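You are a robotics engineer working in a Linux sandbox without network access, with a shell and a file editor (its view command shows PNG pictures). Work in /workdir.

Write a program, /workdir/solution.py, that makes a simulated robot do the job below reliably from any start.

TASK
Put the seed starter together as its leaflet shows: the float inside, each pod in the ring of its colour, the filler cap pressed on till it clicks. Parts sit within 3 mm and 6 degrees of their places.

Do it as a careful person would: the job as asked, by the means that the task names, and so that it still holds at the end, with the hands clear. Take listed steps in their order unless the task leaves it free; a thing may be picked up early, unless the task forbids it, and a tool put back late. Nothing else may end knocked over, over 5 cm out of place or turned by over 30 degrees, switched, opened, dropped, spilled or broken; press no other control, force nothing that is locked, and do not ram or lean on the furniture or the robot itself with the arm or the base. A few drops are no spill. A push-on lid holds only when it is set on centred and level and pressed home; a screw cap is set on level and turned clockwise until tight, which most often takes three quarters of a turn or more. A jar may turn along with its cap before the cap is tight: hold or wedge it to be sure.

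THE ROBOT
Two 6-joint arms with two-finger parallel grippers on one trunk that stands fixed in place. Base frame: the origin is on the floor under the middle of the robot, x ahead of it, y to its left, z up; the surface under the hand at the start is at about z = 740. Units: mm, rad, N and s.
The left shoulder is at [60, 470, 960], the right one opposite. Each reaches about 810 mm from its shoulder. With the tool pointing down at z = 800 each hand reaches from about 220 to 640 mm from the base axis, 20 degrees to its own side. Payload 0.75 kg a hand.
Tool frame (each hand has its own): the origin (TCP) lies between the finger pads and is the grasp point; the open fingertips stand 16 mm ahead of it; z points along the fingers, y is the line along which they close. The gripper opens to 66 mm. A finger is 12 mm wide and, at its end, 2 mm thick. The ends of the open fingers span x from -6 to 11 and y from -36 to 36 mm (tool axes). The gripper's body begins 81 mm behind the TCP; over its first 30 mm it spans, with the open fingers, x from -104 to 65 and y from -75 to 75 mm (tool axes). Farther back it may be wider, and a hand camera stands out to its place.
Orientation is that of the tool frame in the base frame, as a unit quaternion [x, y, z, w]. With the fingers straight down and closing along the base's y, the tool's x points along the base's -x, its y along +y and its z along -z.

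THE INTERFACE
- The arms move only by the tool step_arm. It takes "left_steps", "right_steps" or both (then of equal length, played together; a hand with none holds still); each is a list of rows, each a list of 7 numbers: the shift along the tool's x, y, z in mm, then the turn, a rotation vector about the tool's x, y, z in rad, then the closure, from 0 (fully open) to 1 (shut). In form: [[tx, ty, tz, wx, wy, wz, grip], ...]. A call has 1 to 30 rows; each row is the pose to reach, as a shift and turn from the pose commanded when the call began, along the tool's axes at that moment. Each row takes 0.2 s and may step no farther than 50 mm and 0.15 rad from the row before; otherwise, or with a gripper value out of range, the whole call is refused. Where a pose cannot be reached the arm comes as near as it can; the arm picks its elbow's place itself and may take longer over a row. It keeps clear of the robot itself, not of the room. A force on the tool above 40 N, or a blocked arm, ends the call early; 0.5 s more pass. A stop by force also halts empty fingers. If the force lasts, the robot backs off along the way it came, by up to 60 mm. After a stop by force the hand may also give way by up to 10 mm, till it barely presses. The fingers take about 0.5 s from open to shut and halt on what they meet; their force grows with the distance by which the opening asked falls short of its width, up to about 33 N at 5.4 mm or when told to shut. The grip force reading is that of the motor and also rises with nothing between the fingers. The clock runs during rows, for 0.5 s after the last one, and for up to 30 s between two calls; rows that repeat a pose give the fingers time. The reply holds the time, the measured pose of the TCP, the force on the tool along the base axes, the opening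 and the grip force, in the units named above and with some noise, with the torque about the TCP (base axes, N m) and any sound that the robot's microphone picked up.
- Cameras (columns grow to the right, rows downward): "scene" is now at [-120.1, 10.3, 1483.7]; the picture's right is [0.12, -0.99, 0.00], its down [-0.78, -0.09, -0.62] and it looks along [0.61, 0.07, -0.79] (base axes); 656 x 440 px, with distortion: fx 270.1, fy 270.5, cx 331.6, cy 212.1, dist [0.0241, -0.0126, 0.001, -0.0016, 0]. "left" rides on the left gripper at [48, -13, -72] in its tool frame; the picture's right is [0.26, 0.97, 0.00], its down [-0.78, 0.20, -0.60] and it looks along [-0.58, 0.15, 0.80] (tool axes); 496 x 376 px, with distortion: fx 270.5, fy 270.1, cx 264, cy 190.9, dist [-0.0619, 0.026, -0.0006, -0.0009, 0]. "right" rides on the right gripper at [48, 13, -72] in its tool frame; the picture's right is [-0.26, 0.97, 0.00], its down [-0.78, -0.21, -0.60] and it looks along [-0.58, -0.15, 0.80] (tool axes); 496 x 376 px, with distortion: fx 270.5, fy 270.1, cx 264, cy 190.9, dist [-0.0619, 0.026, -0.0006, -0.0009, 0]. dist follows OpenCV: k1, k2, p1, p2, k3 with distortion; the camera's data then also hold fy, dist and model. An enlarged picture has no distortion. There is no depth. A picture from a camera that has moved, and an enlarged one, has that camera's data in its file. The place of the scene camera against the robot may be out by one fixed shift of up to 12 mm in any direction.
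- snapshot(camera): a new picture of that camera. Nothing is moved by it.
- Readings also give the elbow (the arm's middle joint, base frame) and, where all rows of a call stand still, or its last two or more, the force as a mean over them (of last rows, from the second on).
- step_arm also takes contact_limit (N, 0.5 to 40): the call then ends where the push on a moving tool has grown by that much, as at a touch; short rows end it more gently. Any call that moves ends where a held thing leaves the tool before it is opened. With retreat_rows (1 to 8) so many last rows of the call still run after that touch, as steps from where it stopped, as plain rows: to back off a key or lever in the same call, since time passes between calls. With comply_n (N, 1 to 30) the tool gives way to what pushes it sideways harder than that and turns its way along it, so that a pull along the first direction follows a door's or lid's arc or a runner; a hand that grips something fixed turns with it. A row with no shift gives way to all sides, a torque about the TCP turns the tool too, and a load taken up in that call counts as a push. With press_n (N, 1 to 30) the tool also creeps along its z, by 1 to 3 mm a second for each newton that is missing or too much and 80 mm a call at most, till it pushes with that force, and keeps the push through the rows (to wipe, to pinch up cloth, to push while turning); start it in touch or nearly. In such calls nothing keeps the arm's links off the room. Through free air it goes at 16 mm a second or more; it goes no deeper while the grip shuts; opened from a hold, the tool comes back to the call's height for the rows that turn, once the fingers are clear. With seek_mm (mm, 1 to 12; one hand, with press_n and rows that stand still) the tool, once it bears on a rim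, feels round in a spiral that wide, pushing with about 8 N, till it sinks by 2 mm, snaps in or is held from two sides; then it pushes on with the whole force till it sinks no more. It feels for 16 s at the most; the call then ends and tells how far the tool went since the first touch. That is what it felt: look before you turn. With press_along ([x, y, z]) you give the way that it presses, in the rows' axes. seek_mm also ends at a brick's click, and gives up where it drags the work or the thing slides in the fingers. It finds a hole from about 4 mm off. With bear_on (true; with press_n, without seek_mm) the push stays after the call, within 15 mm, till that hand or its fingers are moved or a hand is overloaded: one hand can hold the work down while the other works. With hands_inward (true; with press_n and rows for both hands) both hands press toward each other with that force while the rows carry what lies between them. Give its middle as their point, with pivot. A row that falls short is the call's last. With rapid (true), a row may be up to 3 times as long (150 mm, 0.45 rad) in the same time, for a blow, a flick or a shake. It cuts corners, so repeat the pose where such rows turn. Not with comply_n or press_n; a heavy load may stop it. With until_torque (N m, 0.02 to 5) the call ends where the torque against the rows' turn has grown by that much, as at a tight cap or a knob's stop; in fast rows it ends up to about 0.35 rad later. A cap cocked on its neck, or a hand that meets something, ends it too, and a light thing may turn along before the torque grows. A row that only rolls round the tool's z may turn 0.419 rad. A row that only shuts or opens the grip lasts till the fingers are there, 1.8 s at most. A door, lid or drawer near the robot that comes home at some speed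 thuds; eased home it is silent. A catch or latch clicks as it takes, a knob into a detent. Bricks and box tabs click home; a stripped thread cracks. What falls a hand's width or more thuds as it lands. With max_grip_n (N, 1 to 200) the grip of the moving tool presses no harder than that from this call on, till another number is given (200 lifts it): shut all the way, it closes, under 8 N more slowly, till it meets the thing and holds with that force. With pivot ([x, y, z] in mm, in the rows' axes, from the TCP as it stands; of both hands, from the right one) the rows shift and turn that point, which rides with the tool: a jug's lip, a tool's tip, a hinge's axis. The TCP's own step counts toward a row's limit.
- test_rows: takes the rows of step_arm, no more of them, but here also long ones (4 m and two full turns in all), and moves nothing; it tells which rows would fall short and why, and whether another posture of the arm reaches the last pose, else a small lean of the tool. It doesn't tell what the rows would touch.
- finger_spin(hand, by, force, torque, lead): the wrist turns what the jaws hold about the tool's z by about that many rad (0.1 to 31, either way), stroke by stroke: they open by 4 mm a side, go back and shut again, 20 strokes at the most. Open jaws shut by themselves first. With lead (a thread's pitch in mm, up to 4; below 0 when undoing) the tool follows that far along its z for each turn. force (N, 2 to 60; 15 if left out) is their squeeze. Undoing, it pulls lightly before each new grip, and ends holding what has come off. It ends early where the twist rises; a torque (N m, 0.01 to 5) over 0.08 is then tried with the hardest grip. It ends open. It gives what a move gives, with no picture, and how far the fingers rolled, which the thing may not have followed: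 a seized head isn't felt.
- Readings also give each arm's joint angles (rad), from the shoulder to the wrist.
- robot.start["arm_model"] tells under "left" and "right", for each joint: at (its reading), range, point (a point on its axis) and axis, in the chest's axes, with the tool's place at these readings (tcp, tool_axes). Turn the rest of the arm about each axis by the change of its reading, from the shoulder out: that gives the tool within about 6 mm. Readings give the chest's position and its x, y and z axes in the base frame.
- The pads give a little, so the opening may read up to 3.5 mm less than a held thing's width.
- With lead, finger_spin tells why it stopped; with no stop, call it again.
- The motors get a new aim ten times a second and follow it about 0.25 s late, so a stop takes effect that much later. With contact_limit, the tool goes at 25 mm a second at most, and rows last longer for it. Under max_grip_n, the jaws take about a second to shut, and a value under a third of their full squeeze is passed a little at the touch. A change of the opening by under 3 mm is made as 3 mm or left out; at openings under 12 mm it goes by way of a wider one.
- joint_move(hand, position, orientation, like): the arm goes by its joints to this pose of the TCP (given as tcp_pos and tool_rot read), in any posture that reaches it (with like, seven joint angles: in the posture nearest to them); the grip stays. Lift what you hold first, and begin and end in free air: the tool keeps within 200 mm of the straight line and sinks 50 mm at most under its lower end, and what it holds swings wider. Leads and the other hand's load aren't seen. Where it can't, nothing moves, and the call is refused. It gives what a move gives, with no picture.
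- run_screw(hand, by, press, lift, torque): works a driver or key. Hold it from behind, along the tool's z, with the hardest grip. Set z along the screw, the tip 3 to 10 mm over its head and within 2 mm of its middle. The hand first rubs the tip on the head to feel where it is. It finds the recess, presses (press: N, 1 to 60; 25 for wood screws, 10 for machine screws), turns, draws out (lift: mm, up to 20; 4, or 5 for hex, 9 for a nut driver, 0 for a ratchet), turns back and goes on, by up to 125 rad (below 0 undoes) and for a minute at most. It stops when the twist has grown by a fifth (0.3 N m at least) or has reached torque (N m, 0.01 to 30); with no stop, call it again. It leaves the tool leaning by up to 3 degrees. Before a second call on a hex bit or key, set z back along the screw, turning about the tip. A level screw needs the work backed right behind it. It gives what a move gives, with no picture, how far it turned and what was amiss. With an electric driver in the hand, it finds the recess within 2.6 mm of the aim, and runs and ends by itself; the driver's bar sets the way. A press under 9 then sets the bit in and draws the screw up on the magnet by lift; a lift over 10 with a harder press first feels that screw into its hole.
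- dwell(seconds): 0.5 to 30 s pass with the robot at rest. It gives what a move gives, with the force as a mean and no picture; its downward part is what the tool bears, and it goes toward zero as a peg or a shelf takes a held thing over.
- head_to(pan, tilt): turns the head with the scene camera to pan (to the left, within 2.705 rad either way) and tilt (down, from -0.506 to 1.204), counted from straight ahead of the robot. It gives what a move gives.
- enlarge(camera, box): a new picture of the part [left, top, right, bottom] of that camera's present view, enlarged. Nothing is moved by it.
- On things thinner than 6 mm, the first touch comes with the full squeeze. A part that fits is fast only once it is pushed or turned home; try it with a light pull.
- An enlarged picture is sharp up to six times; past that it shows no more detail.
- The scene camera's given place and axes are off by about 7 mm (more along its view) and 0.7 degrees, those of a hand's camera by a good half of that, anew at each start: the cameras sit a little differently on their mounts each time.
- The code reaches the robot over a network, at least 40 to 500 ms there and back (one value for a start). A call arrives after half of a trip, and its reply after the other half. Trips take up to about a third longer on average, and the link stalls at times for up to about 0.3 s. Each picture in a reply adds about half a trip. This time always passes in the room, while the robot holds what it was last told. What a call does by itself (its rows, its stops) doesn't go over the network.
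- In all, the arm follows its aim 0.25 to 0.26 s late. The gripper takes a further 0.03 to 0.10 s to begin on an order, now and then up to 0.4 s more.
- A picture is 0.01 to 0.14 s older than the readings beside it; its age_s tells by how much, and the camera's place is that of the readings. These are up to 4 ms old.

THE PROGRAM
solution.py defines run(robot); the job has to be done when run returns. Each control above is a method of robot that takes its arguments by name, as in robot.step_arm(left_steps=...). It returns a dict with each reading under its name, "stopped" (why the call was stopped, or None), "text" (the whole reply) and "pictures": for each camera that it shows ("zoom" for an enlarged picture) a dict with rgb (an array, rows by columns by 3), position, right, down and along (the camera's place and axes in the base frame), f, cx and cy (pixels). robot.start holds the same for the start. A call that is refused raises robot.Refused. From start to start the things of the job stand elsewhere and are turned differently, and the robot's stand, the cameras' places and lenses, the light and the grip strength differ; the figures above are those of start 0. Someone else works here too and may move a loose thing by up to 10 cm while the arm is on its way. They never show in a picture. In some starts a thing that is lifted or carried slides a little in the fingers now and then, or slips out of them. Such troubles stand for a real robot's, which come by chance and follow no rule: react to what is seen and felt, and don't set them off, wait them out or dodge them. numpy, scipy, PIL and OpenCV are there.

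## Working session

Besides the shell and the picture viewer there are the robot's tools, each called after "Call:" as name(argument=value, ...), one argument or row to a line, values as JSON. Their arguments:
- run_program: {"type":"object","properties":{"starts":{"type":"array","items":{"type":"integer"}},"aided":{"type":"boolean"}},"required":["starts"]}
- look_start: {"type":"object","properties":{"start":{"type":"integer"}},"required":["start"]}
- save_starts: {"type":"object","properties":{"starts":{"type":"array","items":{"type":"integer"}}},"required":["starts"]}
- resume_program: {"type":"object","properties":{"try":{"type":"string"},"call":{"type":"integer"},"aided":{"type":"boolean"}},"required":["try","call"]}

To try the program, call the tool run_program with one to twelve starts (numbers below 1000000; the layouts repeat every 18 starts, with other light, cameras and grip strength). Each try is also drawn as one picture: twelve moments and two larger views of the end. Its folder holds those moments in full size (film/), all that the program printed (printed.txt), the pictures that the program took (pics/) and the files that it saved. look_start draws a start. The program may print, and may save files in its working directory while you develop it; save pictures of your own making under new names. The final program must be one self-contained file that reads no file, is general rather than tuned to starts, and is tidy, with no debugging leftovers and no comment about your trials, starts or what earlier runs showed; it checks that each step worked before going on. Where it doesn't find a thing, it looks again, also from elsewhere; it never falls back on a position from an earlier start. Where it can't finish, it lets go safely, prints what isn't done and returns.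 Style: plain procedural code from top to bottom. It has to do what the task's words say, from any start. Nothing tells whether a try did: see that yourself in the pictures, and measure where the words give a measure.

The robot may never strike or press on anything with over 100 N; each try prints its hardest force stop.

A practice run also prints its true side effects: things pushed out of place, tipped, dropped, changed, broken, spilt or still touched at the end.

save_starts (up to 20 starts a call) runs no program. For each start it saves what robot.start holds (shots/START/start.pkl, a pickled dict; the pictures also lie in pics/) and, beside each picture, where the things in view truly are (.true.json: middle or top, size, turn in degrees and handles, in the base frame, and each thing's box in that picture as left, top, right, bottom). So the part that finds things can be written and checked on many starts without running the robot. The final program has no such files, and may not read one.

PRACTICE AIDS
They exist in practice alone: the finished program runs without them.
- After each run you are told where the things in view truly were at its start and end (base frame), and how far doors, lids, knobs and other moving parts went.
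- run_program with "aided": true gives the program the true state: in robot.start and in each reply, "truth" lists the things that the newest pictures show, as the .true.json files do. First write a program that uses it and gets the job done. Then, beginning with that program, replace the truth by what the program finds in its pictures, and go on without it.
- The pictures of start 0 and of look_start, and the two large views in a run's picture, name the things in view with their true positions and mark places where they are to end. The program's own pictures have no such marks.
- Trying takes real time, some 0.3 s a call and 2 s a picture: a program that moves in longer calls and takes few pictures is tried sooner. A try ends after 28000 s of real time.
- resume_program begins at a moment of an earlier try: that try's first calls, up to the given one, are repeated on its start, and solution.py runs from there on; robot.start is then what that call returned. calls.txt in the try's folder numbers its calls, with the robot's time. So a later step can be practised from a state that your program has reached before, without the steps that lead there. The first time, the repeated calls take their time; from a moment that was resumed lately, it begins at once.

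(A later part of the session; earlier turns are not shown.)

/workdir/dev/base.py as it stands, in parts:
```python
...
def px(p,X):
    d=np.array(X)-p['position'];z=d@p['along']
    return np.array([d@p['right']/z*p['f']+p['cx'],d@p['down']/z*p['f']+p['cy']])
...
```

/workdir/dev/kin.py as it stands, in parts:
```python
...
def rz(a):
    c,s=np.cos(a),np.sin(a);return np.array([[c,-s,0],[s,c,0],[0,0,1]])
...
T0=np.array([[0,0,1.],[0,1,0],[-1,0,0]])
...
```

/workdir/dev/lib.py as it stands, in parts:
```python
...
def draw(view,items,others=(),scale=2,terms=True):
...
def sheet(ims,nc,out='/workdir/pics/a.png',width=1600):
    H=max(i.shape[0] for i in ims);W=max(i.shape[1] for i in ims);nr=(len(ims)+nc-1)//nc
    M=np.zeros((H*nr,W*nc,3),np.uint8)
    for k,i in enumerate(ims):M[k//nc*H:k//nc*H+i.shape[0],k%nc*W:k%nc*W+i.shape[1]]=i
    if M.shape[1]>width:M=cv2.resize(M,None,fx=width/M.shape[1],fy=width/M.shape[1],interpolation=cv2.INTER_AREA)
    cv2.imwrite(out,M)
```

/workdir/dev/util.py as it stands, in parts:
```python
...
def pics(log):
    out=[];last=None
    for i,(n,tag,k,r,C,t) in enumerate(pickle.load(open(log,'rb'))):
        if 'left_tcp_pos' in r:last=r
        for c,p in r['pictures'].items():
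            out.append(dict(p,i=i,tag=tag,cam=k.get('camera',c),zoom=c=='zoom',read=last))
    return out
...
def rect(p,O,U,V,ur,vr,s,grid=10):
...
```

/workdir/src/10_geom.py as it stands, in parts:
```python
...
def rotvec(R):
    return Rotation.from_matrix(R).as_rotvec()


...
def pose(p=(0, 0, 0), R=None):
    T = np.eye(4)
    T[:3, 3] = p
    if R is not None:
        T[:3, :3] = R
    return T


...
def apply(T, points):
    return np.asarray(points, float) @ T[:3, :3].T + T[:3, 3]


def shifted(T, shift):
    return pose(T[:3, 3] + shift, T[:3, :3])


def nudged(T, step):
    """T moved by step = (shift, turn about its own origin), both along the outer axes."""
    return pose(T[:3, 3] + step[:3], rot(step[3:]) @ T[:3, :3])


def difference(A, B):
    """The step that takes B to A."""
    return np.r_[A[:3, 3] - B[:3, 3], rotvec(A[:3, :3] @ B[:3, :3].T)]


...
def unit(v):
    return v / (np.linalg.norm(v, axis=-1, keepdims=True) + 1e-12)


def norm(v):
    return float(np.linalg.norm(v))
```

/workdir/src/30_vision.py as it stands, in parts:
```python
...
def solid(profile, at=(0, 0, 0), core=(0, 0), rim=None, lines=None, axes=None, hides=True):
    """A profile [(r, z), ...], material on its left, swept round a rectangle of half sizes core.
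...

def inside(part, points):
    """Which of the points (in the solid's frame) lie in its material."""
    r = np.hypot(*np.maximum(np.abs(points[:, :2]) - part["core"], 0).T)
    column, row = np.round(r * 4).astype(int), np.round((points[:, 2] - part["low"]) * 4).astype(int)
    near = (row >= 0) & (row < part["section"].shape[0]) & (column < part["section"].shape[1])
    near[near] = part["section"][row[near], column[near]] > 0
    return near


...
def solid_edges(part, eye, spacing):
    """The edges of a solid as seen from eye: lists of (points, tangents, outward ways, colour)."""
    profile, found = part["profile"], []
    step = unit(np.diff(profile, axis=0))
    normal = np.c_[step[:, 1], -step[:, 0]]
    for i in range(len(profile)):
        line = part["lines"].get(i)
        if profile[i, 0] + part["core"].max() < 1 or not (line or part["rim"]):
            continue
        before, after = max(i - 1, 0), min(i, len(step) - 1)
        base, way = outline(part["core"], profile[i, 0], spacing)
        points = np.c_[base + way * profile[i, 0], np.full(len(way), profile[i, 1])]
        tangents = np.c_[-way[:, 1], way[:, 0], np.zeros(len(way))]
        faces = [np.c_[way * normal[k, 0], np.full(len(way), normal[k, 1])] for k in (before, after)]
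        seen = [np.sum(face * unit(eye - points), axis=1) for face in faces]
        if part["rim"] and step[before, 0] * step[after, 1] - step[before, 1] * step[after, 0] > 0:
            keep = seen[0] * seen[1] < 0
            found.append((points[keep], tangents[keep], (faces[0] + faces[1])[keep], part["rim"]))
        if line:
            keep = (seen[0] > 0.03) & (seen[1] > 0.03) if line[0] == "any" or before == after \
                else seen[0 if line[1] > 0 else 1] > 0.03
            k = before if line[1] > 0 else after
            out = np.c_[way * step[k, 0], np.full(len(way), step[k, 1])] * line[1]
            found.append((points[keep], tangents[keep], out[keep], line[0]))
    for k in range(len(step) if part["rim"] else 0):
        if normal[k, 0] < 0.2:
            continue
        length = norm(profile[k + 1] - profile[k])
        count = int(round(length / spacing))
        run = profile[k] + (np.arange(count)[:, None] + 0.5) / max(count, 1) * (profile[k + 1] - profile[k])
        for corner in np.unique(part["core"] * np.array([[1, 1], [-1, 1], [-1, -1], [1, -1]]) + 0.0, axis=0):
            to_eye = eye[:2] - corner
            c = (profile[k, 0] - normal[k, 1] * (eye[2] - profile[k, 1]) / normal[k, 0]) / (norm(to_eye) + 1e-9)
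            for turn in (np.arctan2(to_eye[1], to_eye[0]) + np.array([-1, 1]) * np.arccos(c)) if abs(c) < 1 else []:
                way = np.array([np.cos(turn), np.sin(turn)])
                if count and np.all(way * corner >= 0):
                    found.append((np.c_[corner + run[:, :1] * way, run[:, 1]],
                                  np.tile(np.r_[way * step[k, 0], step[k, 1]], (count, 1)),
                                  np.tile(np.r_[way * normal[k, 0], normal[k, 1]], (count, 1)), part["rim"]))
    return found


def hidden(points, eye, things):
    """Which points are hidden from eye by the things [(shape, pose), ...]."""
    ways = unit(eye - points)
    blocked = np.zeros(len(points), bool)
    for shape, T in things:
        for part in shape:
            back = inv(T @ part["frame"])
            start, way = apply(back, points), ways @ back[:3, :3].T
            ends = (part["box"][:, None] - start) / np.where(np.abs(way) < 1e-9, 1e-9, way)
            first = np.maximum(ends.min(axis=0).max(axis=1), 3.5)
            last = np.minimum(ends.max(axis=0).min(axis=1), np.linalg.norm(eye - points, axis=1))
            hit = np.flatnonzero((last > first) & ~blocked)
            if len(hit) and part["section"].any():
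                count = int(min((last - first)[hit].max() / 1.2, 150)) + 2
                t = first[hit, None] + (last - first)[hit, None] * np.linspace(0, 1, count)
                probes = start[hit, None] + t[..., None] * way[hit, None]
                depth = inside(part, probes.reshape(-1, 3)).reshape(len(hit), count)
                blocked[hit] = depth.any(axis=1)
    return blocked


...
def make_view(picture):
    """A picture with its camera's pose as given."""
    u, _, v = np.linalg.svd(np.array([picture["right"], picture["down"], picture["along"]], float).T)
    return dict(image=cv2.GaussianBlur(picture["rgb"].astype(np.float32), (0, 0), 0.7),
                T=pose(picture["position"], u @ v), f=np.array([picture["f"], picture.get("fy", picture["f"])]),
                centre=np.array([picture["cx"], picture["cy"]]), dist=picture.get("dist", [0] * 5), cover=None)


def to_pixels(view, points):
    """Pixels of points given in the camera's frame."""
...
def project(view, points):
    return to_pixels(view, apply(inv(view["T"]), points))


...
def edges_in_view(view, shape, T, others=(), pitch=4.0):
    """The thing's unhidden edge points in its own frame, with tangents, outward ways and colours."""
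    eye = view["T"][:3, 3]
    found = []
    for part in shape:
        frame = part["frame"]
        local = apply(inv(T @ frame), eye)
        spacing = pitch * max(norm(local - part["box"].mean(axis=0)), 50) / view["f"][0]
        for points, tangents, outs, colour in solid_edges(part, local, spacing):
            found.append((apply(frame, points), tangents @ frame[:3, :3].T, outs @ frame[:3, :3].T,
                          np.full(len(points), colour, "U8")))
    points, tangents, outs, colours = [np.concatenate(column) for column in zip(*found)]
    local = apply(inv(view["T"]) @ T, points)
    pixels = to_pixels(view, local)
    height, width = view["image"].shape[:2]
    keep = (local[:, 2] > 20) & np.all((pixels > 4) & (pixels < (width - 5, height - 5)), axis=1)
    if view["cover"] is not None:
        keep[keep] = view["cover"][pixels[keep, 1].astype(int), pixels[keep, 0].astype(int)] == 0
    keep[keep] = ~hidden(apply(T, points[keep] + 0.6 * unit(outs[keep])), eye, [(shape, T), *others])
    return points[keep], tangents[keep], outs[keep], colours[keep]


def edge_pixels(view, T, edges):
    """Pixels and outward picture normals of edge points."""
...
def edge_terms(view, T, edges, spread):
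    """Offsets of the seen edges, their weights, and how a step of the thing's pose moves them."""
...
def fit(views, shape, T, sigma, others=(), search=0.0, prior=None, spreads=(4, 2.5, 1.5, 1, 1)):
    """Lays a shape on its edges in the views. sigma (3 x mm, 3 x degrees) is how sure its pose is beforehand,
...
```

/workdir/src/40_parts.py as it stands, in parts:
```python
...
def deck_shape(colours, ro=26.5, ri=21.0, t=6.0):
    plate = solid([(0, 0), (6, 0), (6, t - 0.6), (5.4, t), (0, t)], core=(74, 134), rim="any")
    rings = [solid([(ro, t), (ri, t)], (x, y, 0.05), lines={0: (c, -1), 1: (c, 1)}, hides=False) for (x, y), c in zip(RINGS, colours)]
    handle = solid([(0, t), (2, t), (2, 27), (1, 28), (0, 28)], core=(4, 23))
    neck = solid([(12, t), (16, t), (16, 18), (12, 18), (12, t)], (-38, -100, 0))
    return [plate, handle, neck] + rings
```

View /workdir/pics/a.png

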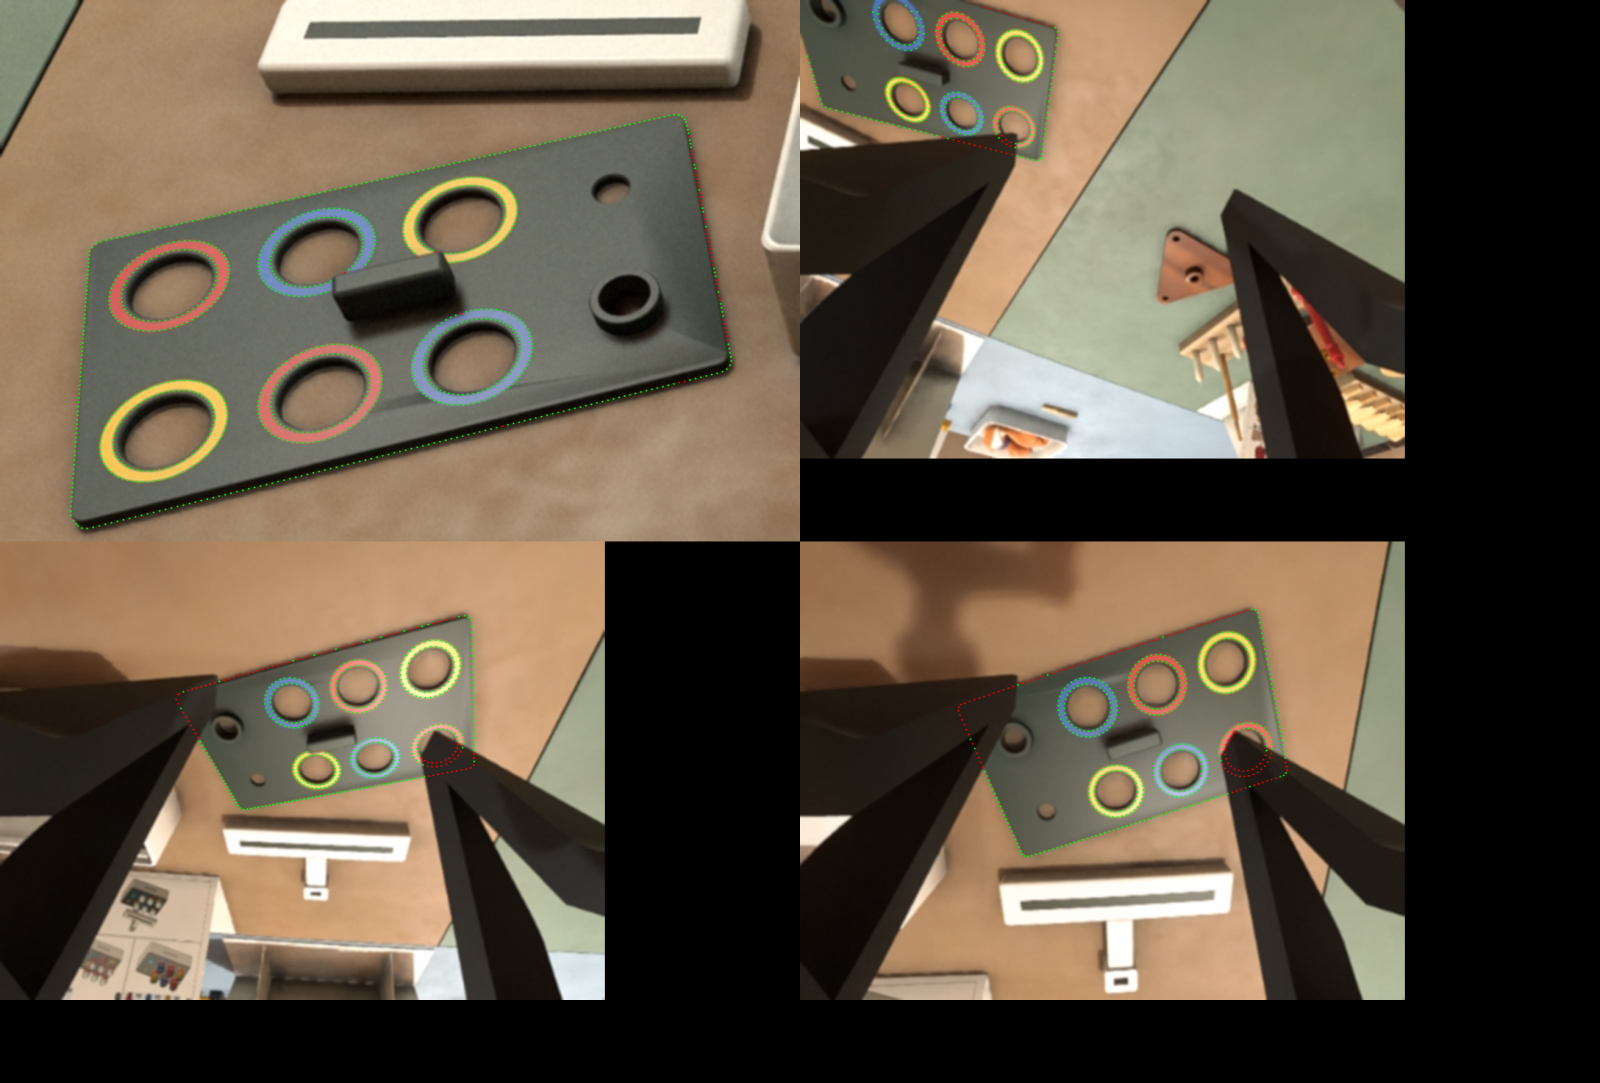

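```bash
cd /workdir; cat >> dev/lib.py <<'E'
from scipy.spatial import cKDTree
def dims(maker,par,free,obs,spreads=(6,4,3,2,1.5,1,1),psig=3.0):
    """obs: list of dict(views,T,sigma,others)"""
    par=dict(par);par0=dict(par)
    for spread in spreads:
        n=len(free);H=np.zeros((n+6*len(obs),)*2);g=np.zeros(len(H));S=maker(**par)
        SP=[maker(**{**par,k:par[k]+0.02}) for k in free];tot=0;ok=0
        for j,o in enumerate(obs):
            o.setdefault('prior',o['T'].copy())
            for v in o['views']:
                e=edges_in_view(v,S,o['T'],o.get('others',()))
                if len(e[0])<5:continue
                off,w,J=edge_terms(v,o['T'],e,spread);px,nr=edge_pixels(v,o['T'],e)
                A=np.zeros((len(off),len(H)));A[:,n+6*j:n+6*j+6]=J
                for i,s in enumerate(SP):
                    e2=edges_in_view(v,s,o['T'],o.get('others',()))
                    d,k=cKDTree(e2[0]).query(e[0])
                    A[:,i]=np.sum((project(v,apply(o['T'],e2[0][k]))-px)*nr,1)/0.02*(d<0.15)
                w=w/(1+(off/(0.9*spread))**2)**2*0.3
                H+=A.T@(A*w[:,None]);g+=A.T@(w*off);tot+=len(off);ok+=(np.abs(off)<1.2).sum()
            b=1/(np.array(o['sigma'])*np.r_[1,1,1,[np.pi/180]*3])**2
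            s=slice(n+6*j,n+6*j+6);H[s,s]+=np.diag(b);g[s]+=b*difference(o['prior'],o['T'])
        H[:n,:n]+=np.eye(n)/psig**2;g[:n]+=np.array([par0[k]-par[k] for k in free])/psig**2
        x=np.linalg.solve(H,g)
        for i,k in enumerate(free):par[k]+=x[i]
        for j,o in enumerate(obs):o['T']=nudged(o['T'],x[n+6*j:n+6*j+6])
    sd=np.sqrt(np.diag(np.linalg.inv(H)))
    print(f'{ok}/{tot}',' '.join(f'{k}={par[k]:.2f}({sd[i]:.2f})' for i,k in enumerate(free)))
    return par
def crop(view,shape,T,im,scale=2,m=25):
    e=edges_in_view(view,shape,T);px=project(view,apply(T,e[0]))*scale
    a=np.maximum(px.min(0)-m,0).astype(int);b=(px.max(0)+m).astype(int)
    c=im[a[1]:b[1],a[0]:b[0]];f=min(530/c.shape[1],440/c.shape[0])
    return cv2.resize(c,None,fx=f,fy=f,interpolation=cv2.INTER_AREA if f<1 else cv2.INTER_CUBIC)
E
cat > /tmp/d.py <<'E'
exec(open('/workdir/dev/lib.py').read())
P=pics('runs/007_start0/log.pkl');Q=pics('runs/004_start0/log.pkl')
SZ=[make_view(p) for p in Q if p['cam']=='scene' and p['zoom']]
D=deck_shape(['red','blue','yellow','yellow','red','blue']);T0=pose((448,371,740),rz(np.radians(18)))
def pod(c='red',r0=14,r1=18,z1=44,rf=22,z2=58,rs=18,z3=65,ch=1.0,rd=15,ch2=1.0):
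    return [solid([(0,0),(r0,0),(r1,z1),(rf,z1),(rf,z2-ch),(rf-ch,z2),(rs,z2),(rs,z3-ch2),(rs-ch2,z3),(rd,z3),(0,z3)],rim=c,lines={9:(c,1)})]
def dome(r0=21.5,z0=2,r1=21,z1=20,r2=13,z2=31):
    return [solid([(0,0),(r0,0),(r0,z0),(0,z0)],rim='green'),solid([(r1,z0),(r1,z1),(r2,z2),(0,z2)],rim='pale')]
def cap(r=20,h=14,ch=2):
    return [solid([(0,0),(r,0),(r,h-ch),(r-ch,h),(0,h)],rim='teal',lines={3:('any',1)})]
def flt(r=14,h=22,rs=5.5,ch=1,zt=95,rt=2.5,cb=1):
    return [solid([(0,0),(r-cb,0),(r,cb),(r,h-ch),(r-ch,h),(rs,h),(rs,zt),(rt,100),(0,100)],rim='orange')]
ims=[]
def job(maker,tag,X,free,sv,par={},search=25,sel=None):
    obs=[]
    L=[p for p in P if p['tag']==tag]
    for k,(a,b) in enumerate(zip(L[::2],L[1::2])):
        if sel and k not in sel:continue
        vs=[make_view(a),make_view(b)]
        r=fit(vs,maker(**par),pose(X),[10,10,4,2,2,0.01],search=search)
        obs.append(dict(views=vs[1:],T=r['T'],sigma=[10,10,10,2,2,0.01]))
    r=fit([sv],maker(**par),pose(X),[15,15,0.5,0.3,0.3,0.01],search=20)
    obs.append(dict(views=[sv],T=r['T'],sigma=[15,15,3,0.3,0.3,0.01]))
    import inspect
    d={k:v.default for k,v in inspect.signature(maker).parameters.items()};d.update(par)
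    d=dims(maker,d,free,obs)
    for o in obs:
        print('  ',o['T'][:3,3],np.degrees(rotvec(o['T'][:3,:3])))
        v=o['views'][-1];ims.append(crop(v,maker(**d),o['T'],draw(v,[(maker(**d),o['T'])],scale=3),3))
job(pod,'pod',(604,-171,747),['r1','z1','z2','rs','z3','ch','rd','ch2'],SZ[3],sel=(0,1))
job(dome,'dome',(423,-213,740),['z0','r1','z1','r2','z2'],SZ[4])
job(cap,'cap',(345,-345,740),['r','h','ch'],SZ[4],search=40)
job(flt,'float',(514,-439,740),['h','rs','ch','zt','rt'],SZ[4])
sheet(ims,3)
E
python3 /tmp/d.py
```

```text
373/780 r1=18.50(0.19) z1=44.84(1.28) z2=58.58(1.57) rs=17.94(0.31) z3=65.19(1.24) ch=0.53(1.29) rd=14.67(0.36) ch2=1.66(0.50)
   [ 602.2  -167.14  741.5 ] [-0.72  1.36 -0.  ]
   [ 606.16 -168.81  742.62] [-1.29  0.61 -0.01]
   [ 599.08 -170.13  747.14] [-0.05  0.04 -0.  ]
399/527 z0=1.82(2.88) r1=21.15(0.12) z1=19.52(0.45) r2=14.03(0.47) z2=28.48(0.61)
   [ 417.14 -211.22  739.67] [ 0.64  1.2  -0.  ]
   [ 420.33 -211.1   737.51] [ 0.97 -2.31  0.01]
   [ 418.81 -212.35  739.57] [-0.01  0.02  0.  ]
523/626 r=21.40(0.51) h=3.09(0.65) ch=2.09(0.10)
   [ 340.26 -350.71  736.64] [0.61 1.19 0.  ]
   [ 343.76 -350.41  740.72] [0.1 0.8 0. ]
   [ 342.81 -357.03  740.27] [-0.    0.05  0.  ]
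331/400 h=22.00(3.00) rs=5.92(0.09) ch=1.00(3.00) zt=94.08(0.90) rt=2.85(0.55)
   [ 511.88 -435.75  736.65] [-0.49 -0.75  0.  ]
   [ 510.77 -436.22  736.27] [ 0.24 -0.04 -0.  ]
   [ 509.1  -439.54  739.61] [-0.29  0.07  0.  ]
```

View /workdir/pics/a.png

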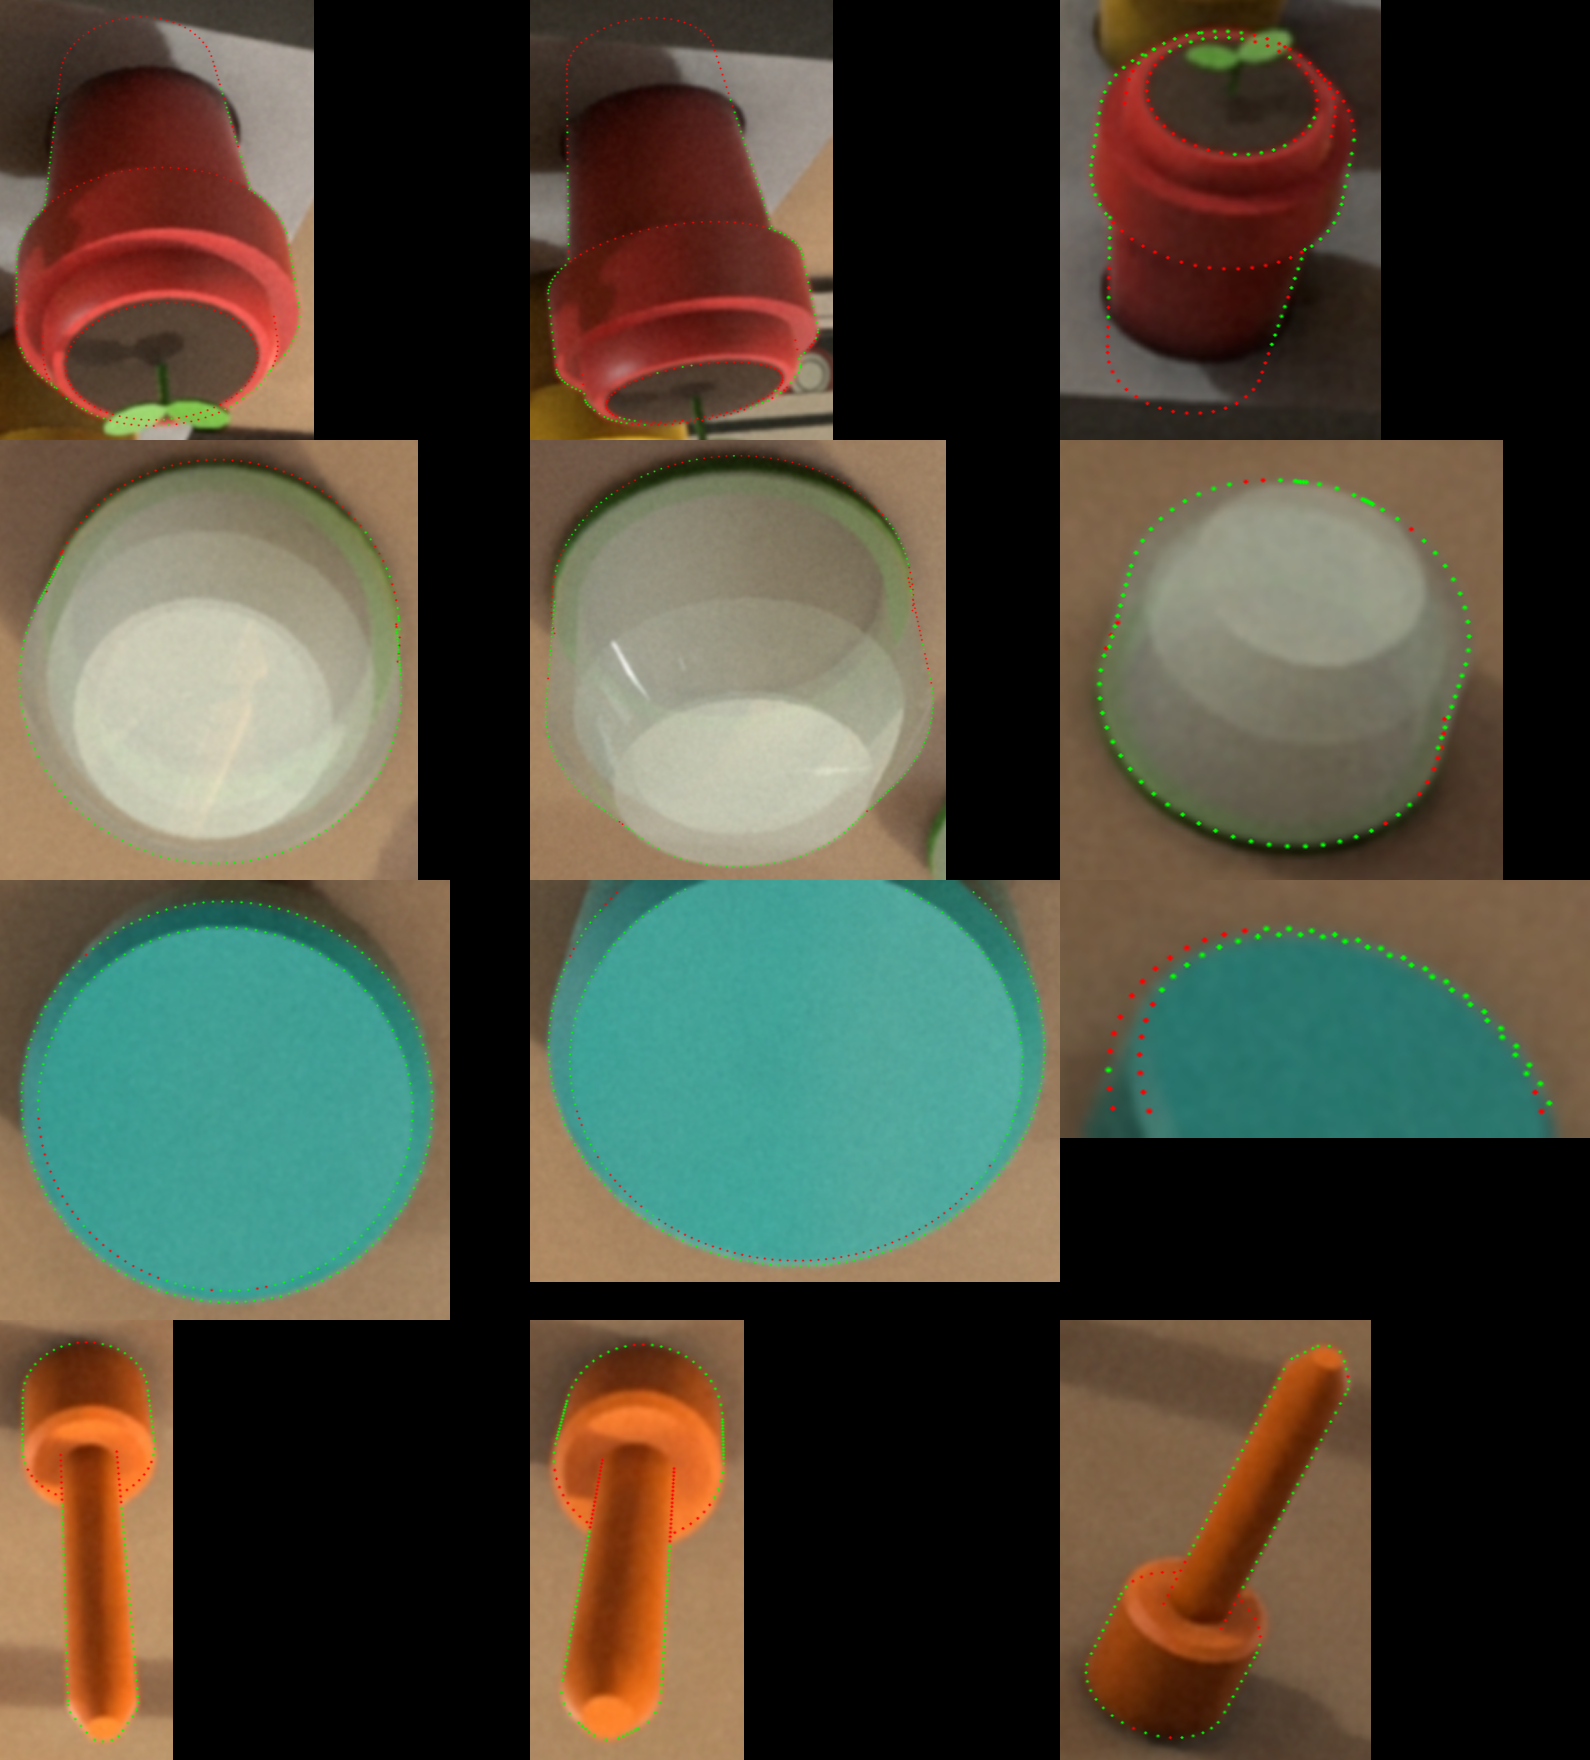

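```bash
cd /workdir; python3 - <<'E'
s=open('src/30_vision.py').read()
s=s.replace('''def hidden(points, eye, things):
    """Which points are hidden from eye by the things [(shape, pose), ...]."""
    ways = unit(eye - points)
''','''def crossed(points, ways, things):
    """Which rays from the points, along the ways given with their lengths, pass through the things."""
    lengths, ways = np.linalg.norm(ways, axis=1), unit(ways)
''').replace("np.linalg.norm(eye - points, axis=1))","lengths)")
s=s.replace('''    keep[keep] = ~hidden(apply(T, points[keep] + 0.6 * unit(outs[keep])), eye, [(shape, T), *others])
''','''    beside = apply(T, points + 0.6 * unit(outs))
    keep[keep] = ~crossed(beside[keep], eye - beside[keep], [(shape, T), *others])
    rims = keep & np.isin(colours, [part["rim"] for part in shape if part["rim"] not in (None, "any")]) & outer
    keep[rims] = ~crossed(beside[rims], beside[rims] - eye, [(shape, T)])
''')
s=s.replace('''        for points, tangents, outs, colour in solid_edges(part, local, spacing):''','''        for points, tangents, outs, colour, is_rim in solid_edges(part, local, spacing):''')
s=s.replace('''np.full(len(points), colour, "U8")))''','''np.full(len(points), colour, "U8"), np.full(len(points), is_rim and colour != "any")))''')
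s=s.replace("points, tangents, outs, colours = [np","points, tangents, outs, colours, rims = [np")
s=s.replace('''    rims = keep & np.isin(colours, [part["rim"] for part in shape if part["rim"] not in (None, "any")]) & outer
''','''    rims &= keep
''')
s=s.replace('[keep], part["rim"]))','[keep], part["rim"], True))').replace('out[keep], line[0]))','out[keep], line[0], False))').replace('(count, 1)), part["rim"]))','(count, 1)), part["rim"], True))')
s=s.replace("lists of (points, tangents, outward ways, colour)","a list of (points, tangents, outward ways, colour, is outline)")
open('src/30_vision.py','w').write(s)
E
cat > /tmp/r.py <<'E'
exec(open('/workdir/dev/lib.py').read())
P=pics('runs/004_start0/log.pkl')
Z=[p for p in P if p['cam']=='scene' and p['zoom']]
def ax(y):
    a=np.radians(y);return [np.cos(a),np.sin(a),0],[-np.sin(a),np.cos(a),0]
a=rect(Z[0],[657-5,359+1,757],*ax(-89),(-140,140),(-90,90),3)
b=rect(Z[3],[633-5,-241,765],*ax(-94),(-120,190),(-90,90),2.7)
A=pics('runs/007_start0/log.pkl')
c=[cv2.resize(p['rgb'][::-1,::-1,::-1],None,fx=1.6,fy=1.6) for p in A if p['tag'] in('collar','edge') and not p['zoom']]
sheet([a,b,c[1],c[2]],2)
E
python3 /tmp/r.py
```

```text
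(no output)
```

View /workdir/pics/a.png

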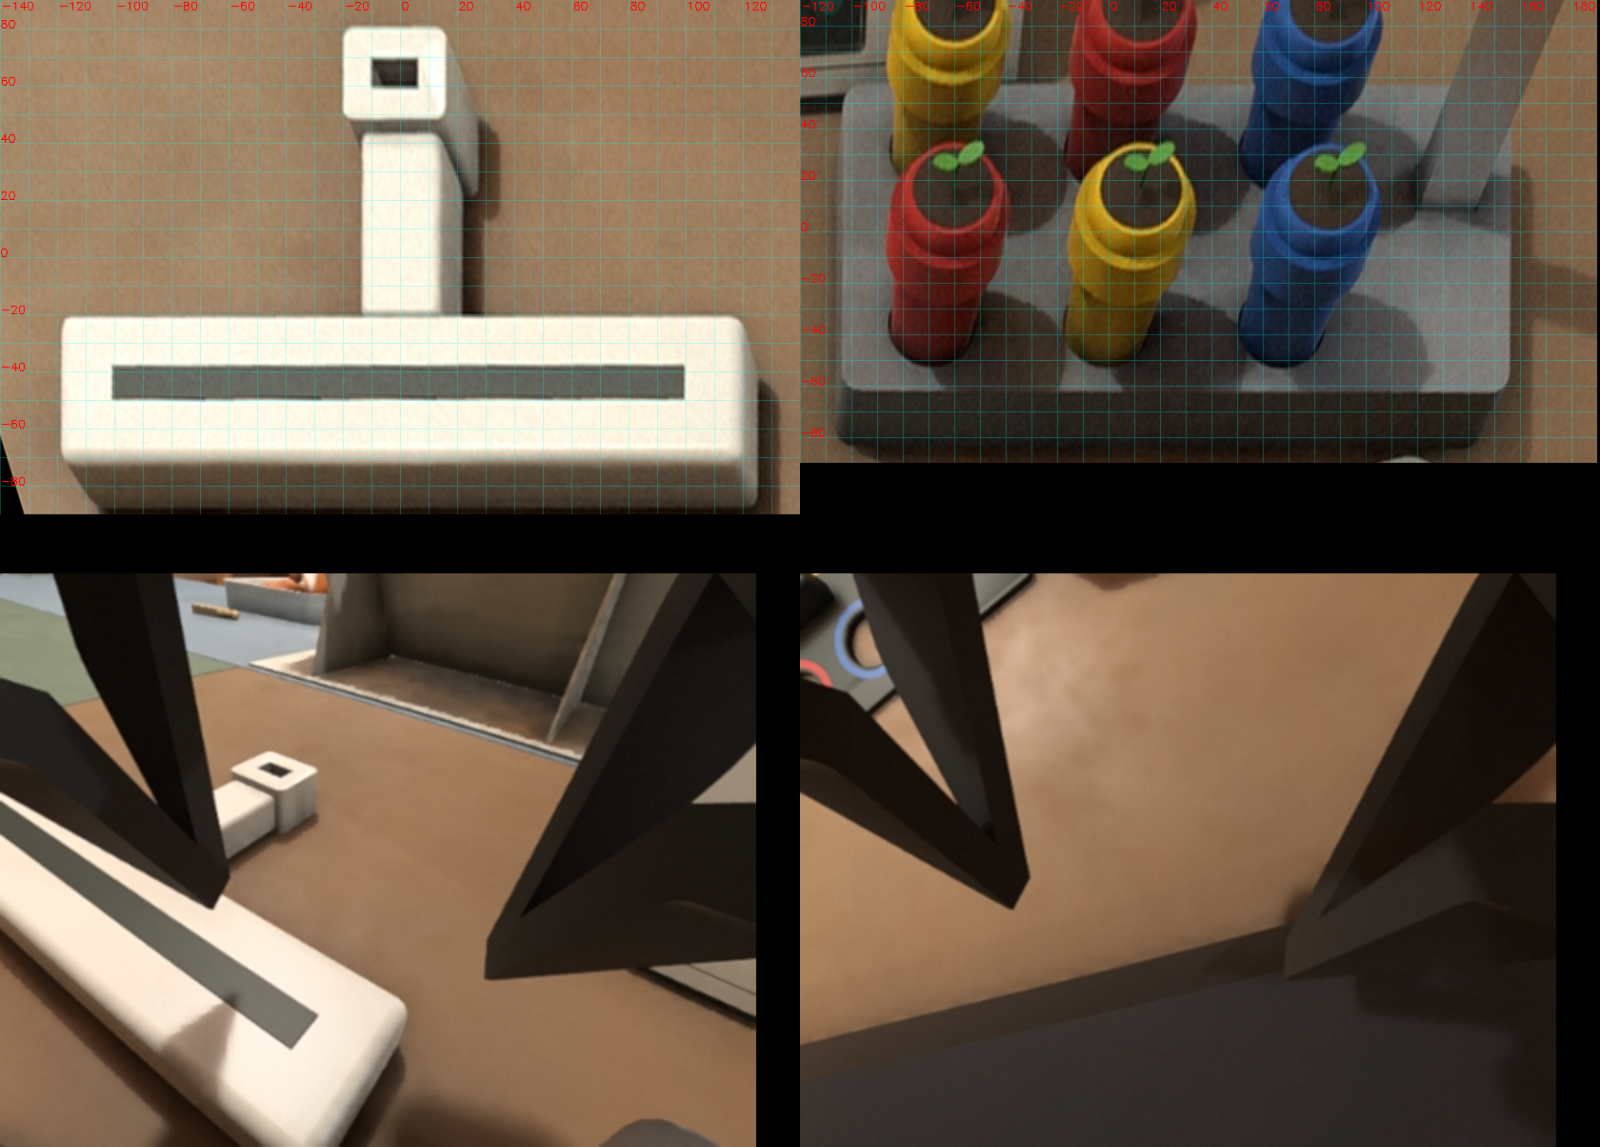

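```bash
cd /workdir; cat > /tmp/f.py <<'E'
exec(open('/workdir/dev/lib.py').read())
from scipy.optimize import least_squares
P=[p for p in pics('runs/004_start0/log.pkl') if p['tag']=='fing' and p['cam']=='left']
v=make_view(P[0]);r=P[0]['read']
tool=pose(r['left_tcp_pos'],Rotation.from_quat(r['left_tool_rot']).as_matrix())
Ms=[]
for p in pics('runs/004_start0/log.pkl'):
    if p['cam']=='left' and not p['zoom']:
        r=p['read'];Ms.append(inv(pose(r['left_tcp_pos'],Rotation.from_quat(r['left_tool_rot']).as_matrix()))@make_view(p)['T'])
M=pose(np.mean([m[:3,3] for m in Ms],0),Rotation.from_matrix([m[:3,:3] for m in Ms]).mean().as_matrix());print(M*100)
G=[66,49.5,33,16.5]
A={-1:[(177,110),(200,115),(224,121),(247,127)],1:[(357,156),(337,151),(315,145),(295,140)]}
B={-1:[(176,135),(198,140),(220,146)],1:[(346,177),(327,171),(306,166),(286,160)]}
def pr(X,s,g,d):return to_pixels(v,apply(inv(shifted(M,d)),np.array(X)*[1,s,1]+[0,s*g/2,0]))
def f(x):
    return np.concatenate([pr([x[0],0,16],s,g,x[2:])-a for s in A for a,g in zip(A[s],G)]+[pr([x[1],0,16],s,g,x[2:])-a for s in B for a,g in zip(B[s],G)]+[[x[0]+x[1]]])
r=least_squares(f,[6,-6,0,0,0]);print(r.x,np.abs(r.fun).max());d=r.x[2:];tip=r.x[0]
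def line(P0,obs,x0,fix):
    def f(x):
        X=fix(x);out=[]
        for s,g,u in obs:
            L=pr(np.array(P0)+np.linspace(0,1.3,400)[:,None]*(np.array(X)-P0),s,g,d);k=np.argmin(np.linalg.norm(L-u,axis=1)[:-1])
            t=unit(L[k+1]-L[k]);out.append((u[0]-L[k,0])*t[1]-(u[1]-L[k,1])*t[0])
        return out
    r=least_squares(f,x0,diff_step=1e-3);print(fix(r.x),r.fun)
line([-tip,0,16],[(-1,g,(u,375)) for g,u in zip(G,(40,85,128,170))]+[(1,g,(u,375)) for g,u in zip(G,(375,352,327,302))],[-25,-50],lambda x:[x[0],0,-50])
line([tip,1,16],[(-1,66,(0,124)),(-1,49.5,(0,140)),(-1,33,(60,152)),(-1,16.5,(110,162)),(1,66,(495,232)),(1,49.5,(495,238)),(1,33,(480,243)),(1,16.5,(440,237))],[25,15],lambda x:[x[0],x[1],-35])
# knuckle top line
def tri(obs,x0):
    r=least_squares(lambda X:np.concatenate([pr(X,s,g,d)-u for s,g,u in obs]),x0);print(r.x,r.fun)
tri([(-1,33,(157,177)),(-1,16.5,(207,192)),(-1,49.5,(100,172)),(1,33,(415,237)),(1,16.5,(370,230))],[25,0,-35])
tri([(-1,16.5,(35,150)),(-1,0,(115,167))],[25,20,-35])
E
python3 /tmp/f.py
```

```text
[[   25.65   -77.71   -57.47  4876.38]
 [   96.66    20.57    15.32 -1299.1 ]
 [   -0.08   -59.48    80.39 -7104.35]
 [    0.       0.       0.     100.  ]]
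[ 4.67 -4.67 -6.14  0.15 -0.81] 1.7852681371854828
[np.float64(-15.221510209250175), 0, -50] [-18.18 -26.44 -33.17 -37.63 -20.65 -11.35  -1.52  10.93]
[np.float64(14.41456204204443), np.float64(24.516909305749948), -35] [ 0.04 -0.79  0.5  -0.61 -0.86  2.57  0.86 -3.62]
[ 15.08   6.68 -37.15] [-1.7   5.18  0.38  0.94  1.23 -1.04 -1.78 -2.23  3.99 -3.13]
[ 23.85  24.61 -47.01] [-0.02  0.08  0.02 -0.09]
```

```bash
cd /workdir; python3 - <<'E'
s=open('src/30_vision.py').read()
s=s.replace('''def inside(part, points):''','''def wire(start, end, out, colour):
    """A single straight edge, with colour on the side away from out."""
    ends = np.array([start, end], float)
    return dict(ends=ends, out=np.array(out, float), colour=colour, frame=pose(), section=np.zeros((1, 1)),
                box=np.sort(ends, axis=0))


def inside(part, points):''')
s=s.replace('''    profile, found = part["profile"], []
''','''    if "ends" in part:
        start, end = part["ends"]
        count = int(norm(end - start) / spacing) + 1
        return [(start + (np.arange(count)[:, None] + 0.5) / count * (end - start),
                 np.tile(unit(end - start), (count, 1)), np.tile(part["out"], (count, 1)), part["colour"], False)]
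    profile, found = part["profile"], []
''')
open('src/30_vision.py','w').write(s)
E
cat > /tmp/f.py <<'E'
exec(open('/workdir/dev/lib.py').read())
def fingers(gap,ax=6,ay=0,bx=-4,by=0,cx=-25,cy=5,dx=14.5,dy=24.5,az=16,bz=16,ey=1):
    S=[]
    for s in(-1,1):
        m=np.array([1,s,1]);o=np.array([0,s*gap/2,0])
        A,B,C,D,E=[np.array(x)*m+o for x in([ax,ay,az],[bx,by,bz],[cx,cy,-50],[dx,dy,-35],[ax,ey,az])]
        S+=[wire(A,B,(0,-s,1),'dark'),wire(B,B+0.8*(C-B),(-1,-s,0),'dark'),wire(E,E+0.8*(D-E),(1,s,1),'dark')]
    return S
NOM={'left':pose([48.76,-13,-71.05],np.array([[25.65,-77.71,-57.47],[96.66,20.57,15.32],[-0.08,-59.48,80.39]])/100)}
NOM['left'][:3,:3]=Rotation.from_matrix(NOM['left'][:3,:3]).as_matrix()
F=np.diag([1,-1,1,1.]);NOM['right']=F@NOM['left']@np.diag([-1,1,1,1.])
obs=[]
Q=[p for p in pics('runs/004_start0/log.pkl') if p['tag']=='fing']
for h in NOM:
    vs=[dict(make_view(p),T=NOM[h],gap=p['read'][h+'_finger_gap']) for p in Q if p['cam']==h][:3]
    obs.append(dict(views=vs,h=h))
for s in range(1,18):
    d=pickle.load(open(f'shots/{s}/start.pkl','rb'))
    for h in NOM:
        v=make_view(d['pictures'][h])
        if s<3:print(h,difference(inv(pose(d[h+'_tcp_pos'],Rotation.from_quat(d[h+'_tool_rot']).as_matrix()))@v['T'],NOM[h])*[1,1,1,57,57,57])
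        obs.append(dict(views=[dict(v,T=NOM[h],gap=66)],h=h))
par=dict(ax=10.8,ay=0,bx=1.5,by=0,cx=-20,cy=3,dx=20,dy=24.5,az=16,bz=16,ey=1)
from scipy.optimize import least_squares
G=[66,49.5,33,16.5];v=obs[0]['views'][0]
def pr(X,s,g):return to_pixels(v,apply(inv(NOM['left']),np.array(X)*[1,s,1]+[0,s*g/2,0]))
def f(x):
    out=[]
    for s,g,u in[(-1,g,(u,375)) for g,u in zip(G,(40,85,128,170))]+[(1,g,(u,375)) for g,u in zip(G,(375,352,327,302))]:
        P0=np.array([1.5,0,16.8]);L=pr(P0+np.linspace(0,1.1,400)[:,None]*(np.array([x[0],x[1],-50])-P0),s,g);k=np.argmin(np.linalg.norm(L-u,axis=1)[:-1])
        t=unit(L[k+1]-L[k]);out.append((u[0]-L[k,0])*t[1]-(u[1]-L[k,1])*t[0])
    return out
r=least_squares(f,[-20,3],diff_step=1e-3);print(r.x,r.fun);par['cx'],par['cy']=r.x
for o in obs:
    o['T']=fit(o['views'][:1],fingers(66,**par),pose(),[4,4,4,.3,.3,.3],search=9,spreads=(10,7,5,3,2))['T']
free=list(par)
for spread in(5,4,3,2,1.5,1,1,1):
    n=len(free);H=np.zeros((n+6*len(obs),)*2);g=np.zeros(len(H))
    for j,o in enumerate(obs):
        o['ok']=[]
        for v in o['views']:
            S=fingers(v['gap'],**par);e=edges_in_view(v,S,o['T'])
            off,w,J=edge_terms(v,o['T'],e,spread);px,nr=edge_pixels(v,o['T'],e)
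            A=np.zeros((len(off),len(H)));A[:,n+6*j:n+6*j+6]=J
            for i,k in enumerate(free):
                e2=edges_in_view(v,fingers(v['gap'],**{**par,k:par[k]+0.02}),o['T']);d,kk=cKDTree(e2[0]).query(e[0])
                A[:,i]=np.sum((project(v,apply(o['T'],e2[0][kk]))-px)*nr,1)/0.02
            w=w/(1+(off/(0.9*spread))**2)**2*0.3;o['ok'].append(((np.abs(off)<1.2)&(w>0.05)).mean())
            H+=A.T@(A*w[:,None]);g+=A.T@(w*off)
        b=1/(np.array([2.5,2.5,2.5,.3,.3,.3])*np.r_[1,1,1,[np.pi/180]*3])**2
        s=slice(n+6*j,n+6*j+6);H[s,s]+=np.diag(b);g[s]+=b*difference(pose(),o['T'])
    H[:n,:n]+=np.eye(n)/3**2
    x=np.linalg.solve(H,g)
    for i,k in enumerate(free):par[k]+=x[i]
    for j,o in enumerate(obs):o['T']=nudged(o['T'],x[n+6*j:n+6*j+6])
sd=np.sqrt(np.diag(np.linalg.inv(H)))
print(' '.join(f'{k}={par[k]:.2f}({sd[i]:.2f})' for i,k in enumerate(free)))
for o in obs[:14]:print(o['h'],difference(o['T'],pose())*[1,1,1,57,57,57],np.array(o['ok']))
for h in NOM:
    X=np.array([difference(o['T'],pose())*[1,1,1,57,57,57] for o in obs if o['h']==h]);print(h,X.mean(0),X.std(0),np.array([o['ok'][0] for o in obs if o['h']==h]))
sheet([draw(v,[(fingers(v['gap'],**par),o['T'])]) for o in obs[:2] for v in o['views']],3)
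E
python3 /tmp/f.py
```

```text
left [-0.3   0.35 -0.08  0.   -0.21  0.12]
right [-1.62  0.85 -0.78 -0.01 -0.21  0.04]
left [-0.15  0.34  0.23  0.12 -0.13  0.09]
right [-1.44  1.02 -1.16  0.11 -0.11  0.07]
[-30.53   9.75] [-6.58 -3.01  0.93  5.82 -5.37 -2.68 -0.72  2.58]
ax=9.29(0.45) ay=0.39(0.25) bx=-0.85(0.46) by=0.03(0.15) cx=-24.98(0.57) cy=6.57(0.20) dx=19.63(0.46) dy=23.52(0.66) az=17.75(0.76) bz=17.07(0.59) ey=0.65(0.56)
left [ 1.02  0.07  1.88 -0.07 -0.04  0.35] [0.98 0.99 0.98]
right [ 3.63  0.66 -1.17 -0.14 -0.07  0.25] [0.47 0.79 0.44]
left [-1.23 -2.05 -1.82  0.13  0.   -0.68] [0.89]
right [ 1.55  1.3   3.13  0.02  0.22 -0.13] [0.99]
left [-3.29 -1.47 -2.07  0.12 -0.02  0.24] [0.9]
right [-2.17  2.9   1.36 -0.28  0.04  0.03] [0.99]
left [ -1.66   5.18 -11.45  -0.24  -0.13  -0.08] [0.71]
right [-3.98  2.82 -0.88 -0.15  0.04  0.65] [0.89]
left [ 1.47 -2.52  1.89  0.16 -0.13  0.25] [0.97]
right [ 1.34 -2.26 -2.24  0.    0.06  0.24] [0.99]
left [-0.72 -7.   -0.93  0.19 -0.11 -0.75] [0.89]
right [ 2.61  0.45  0.12 -0.19  0.14  0.2 ] [0.98]
left [-3.08  2.74 -2.13 -0.14  0.04  0.2 ] [0.91]
right [ 0.45  0.11  4.7   0.09  0.08 -0.01] [0.45]
left [-0.49 -2.01 -0.97  0.06 -0.06 -0.07] [2.58 3.48 3.45 0.17 0.06 0.42] [0.98 0.89 0.9  0.71 0.97 0.89 0.91 0.98 0.99 0.65 0.99 0.98 0.96 0.98 0.96 0.98 0.9  0.99]
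right [ 0.47  1.24  0.96 -0.05  0.06  0.07] [2.31 1.58 2.21 0.12 0.1  0.28] [0.47 0.99 0.99 0.89 0.99 0.98 0.45 0.93 0.98 0.98 0.97 0.97 0.91 1.   0.99 0.99 0.98 1.  ]
```

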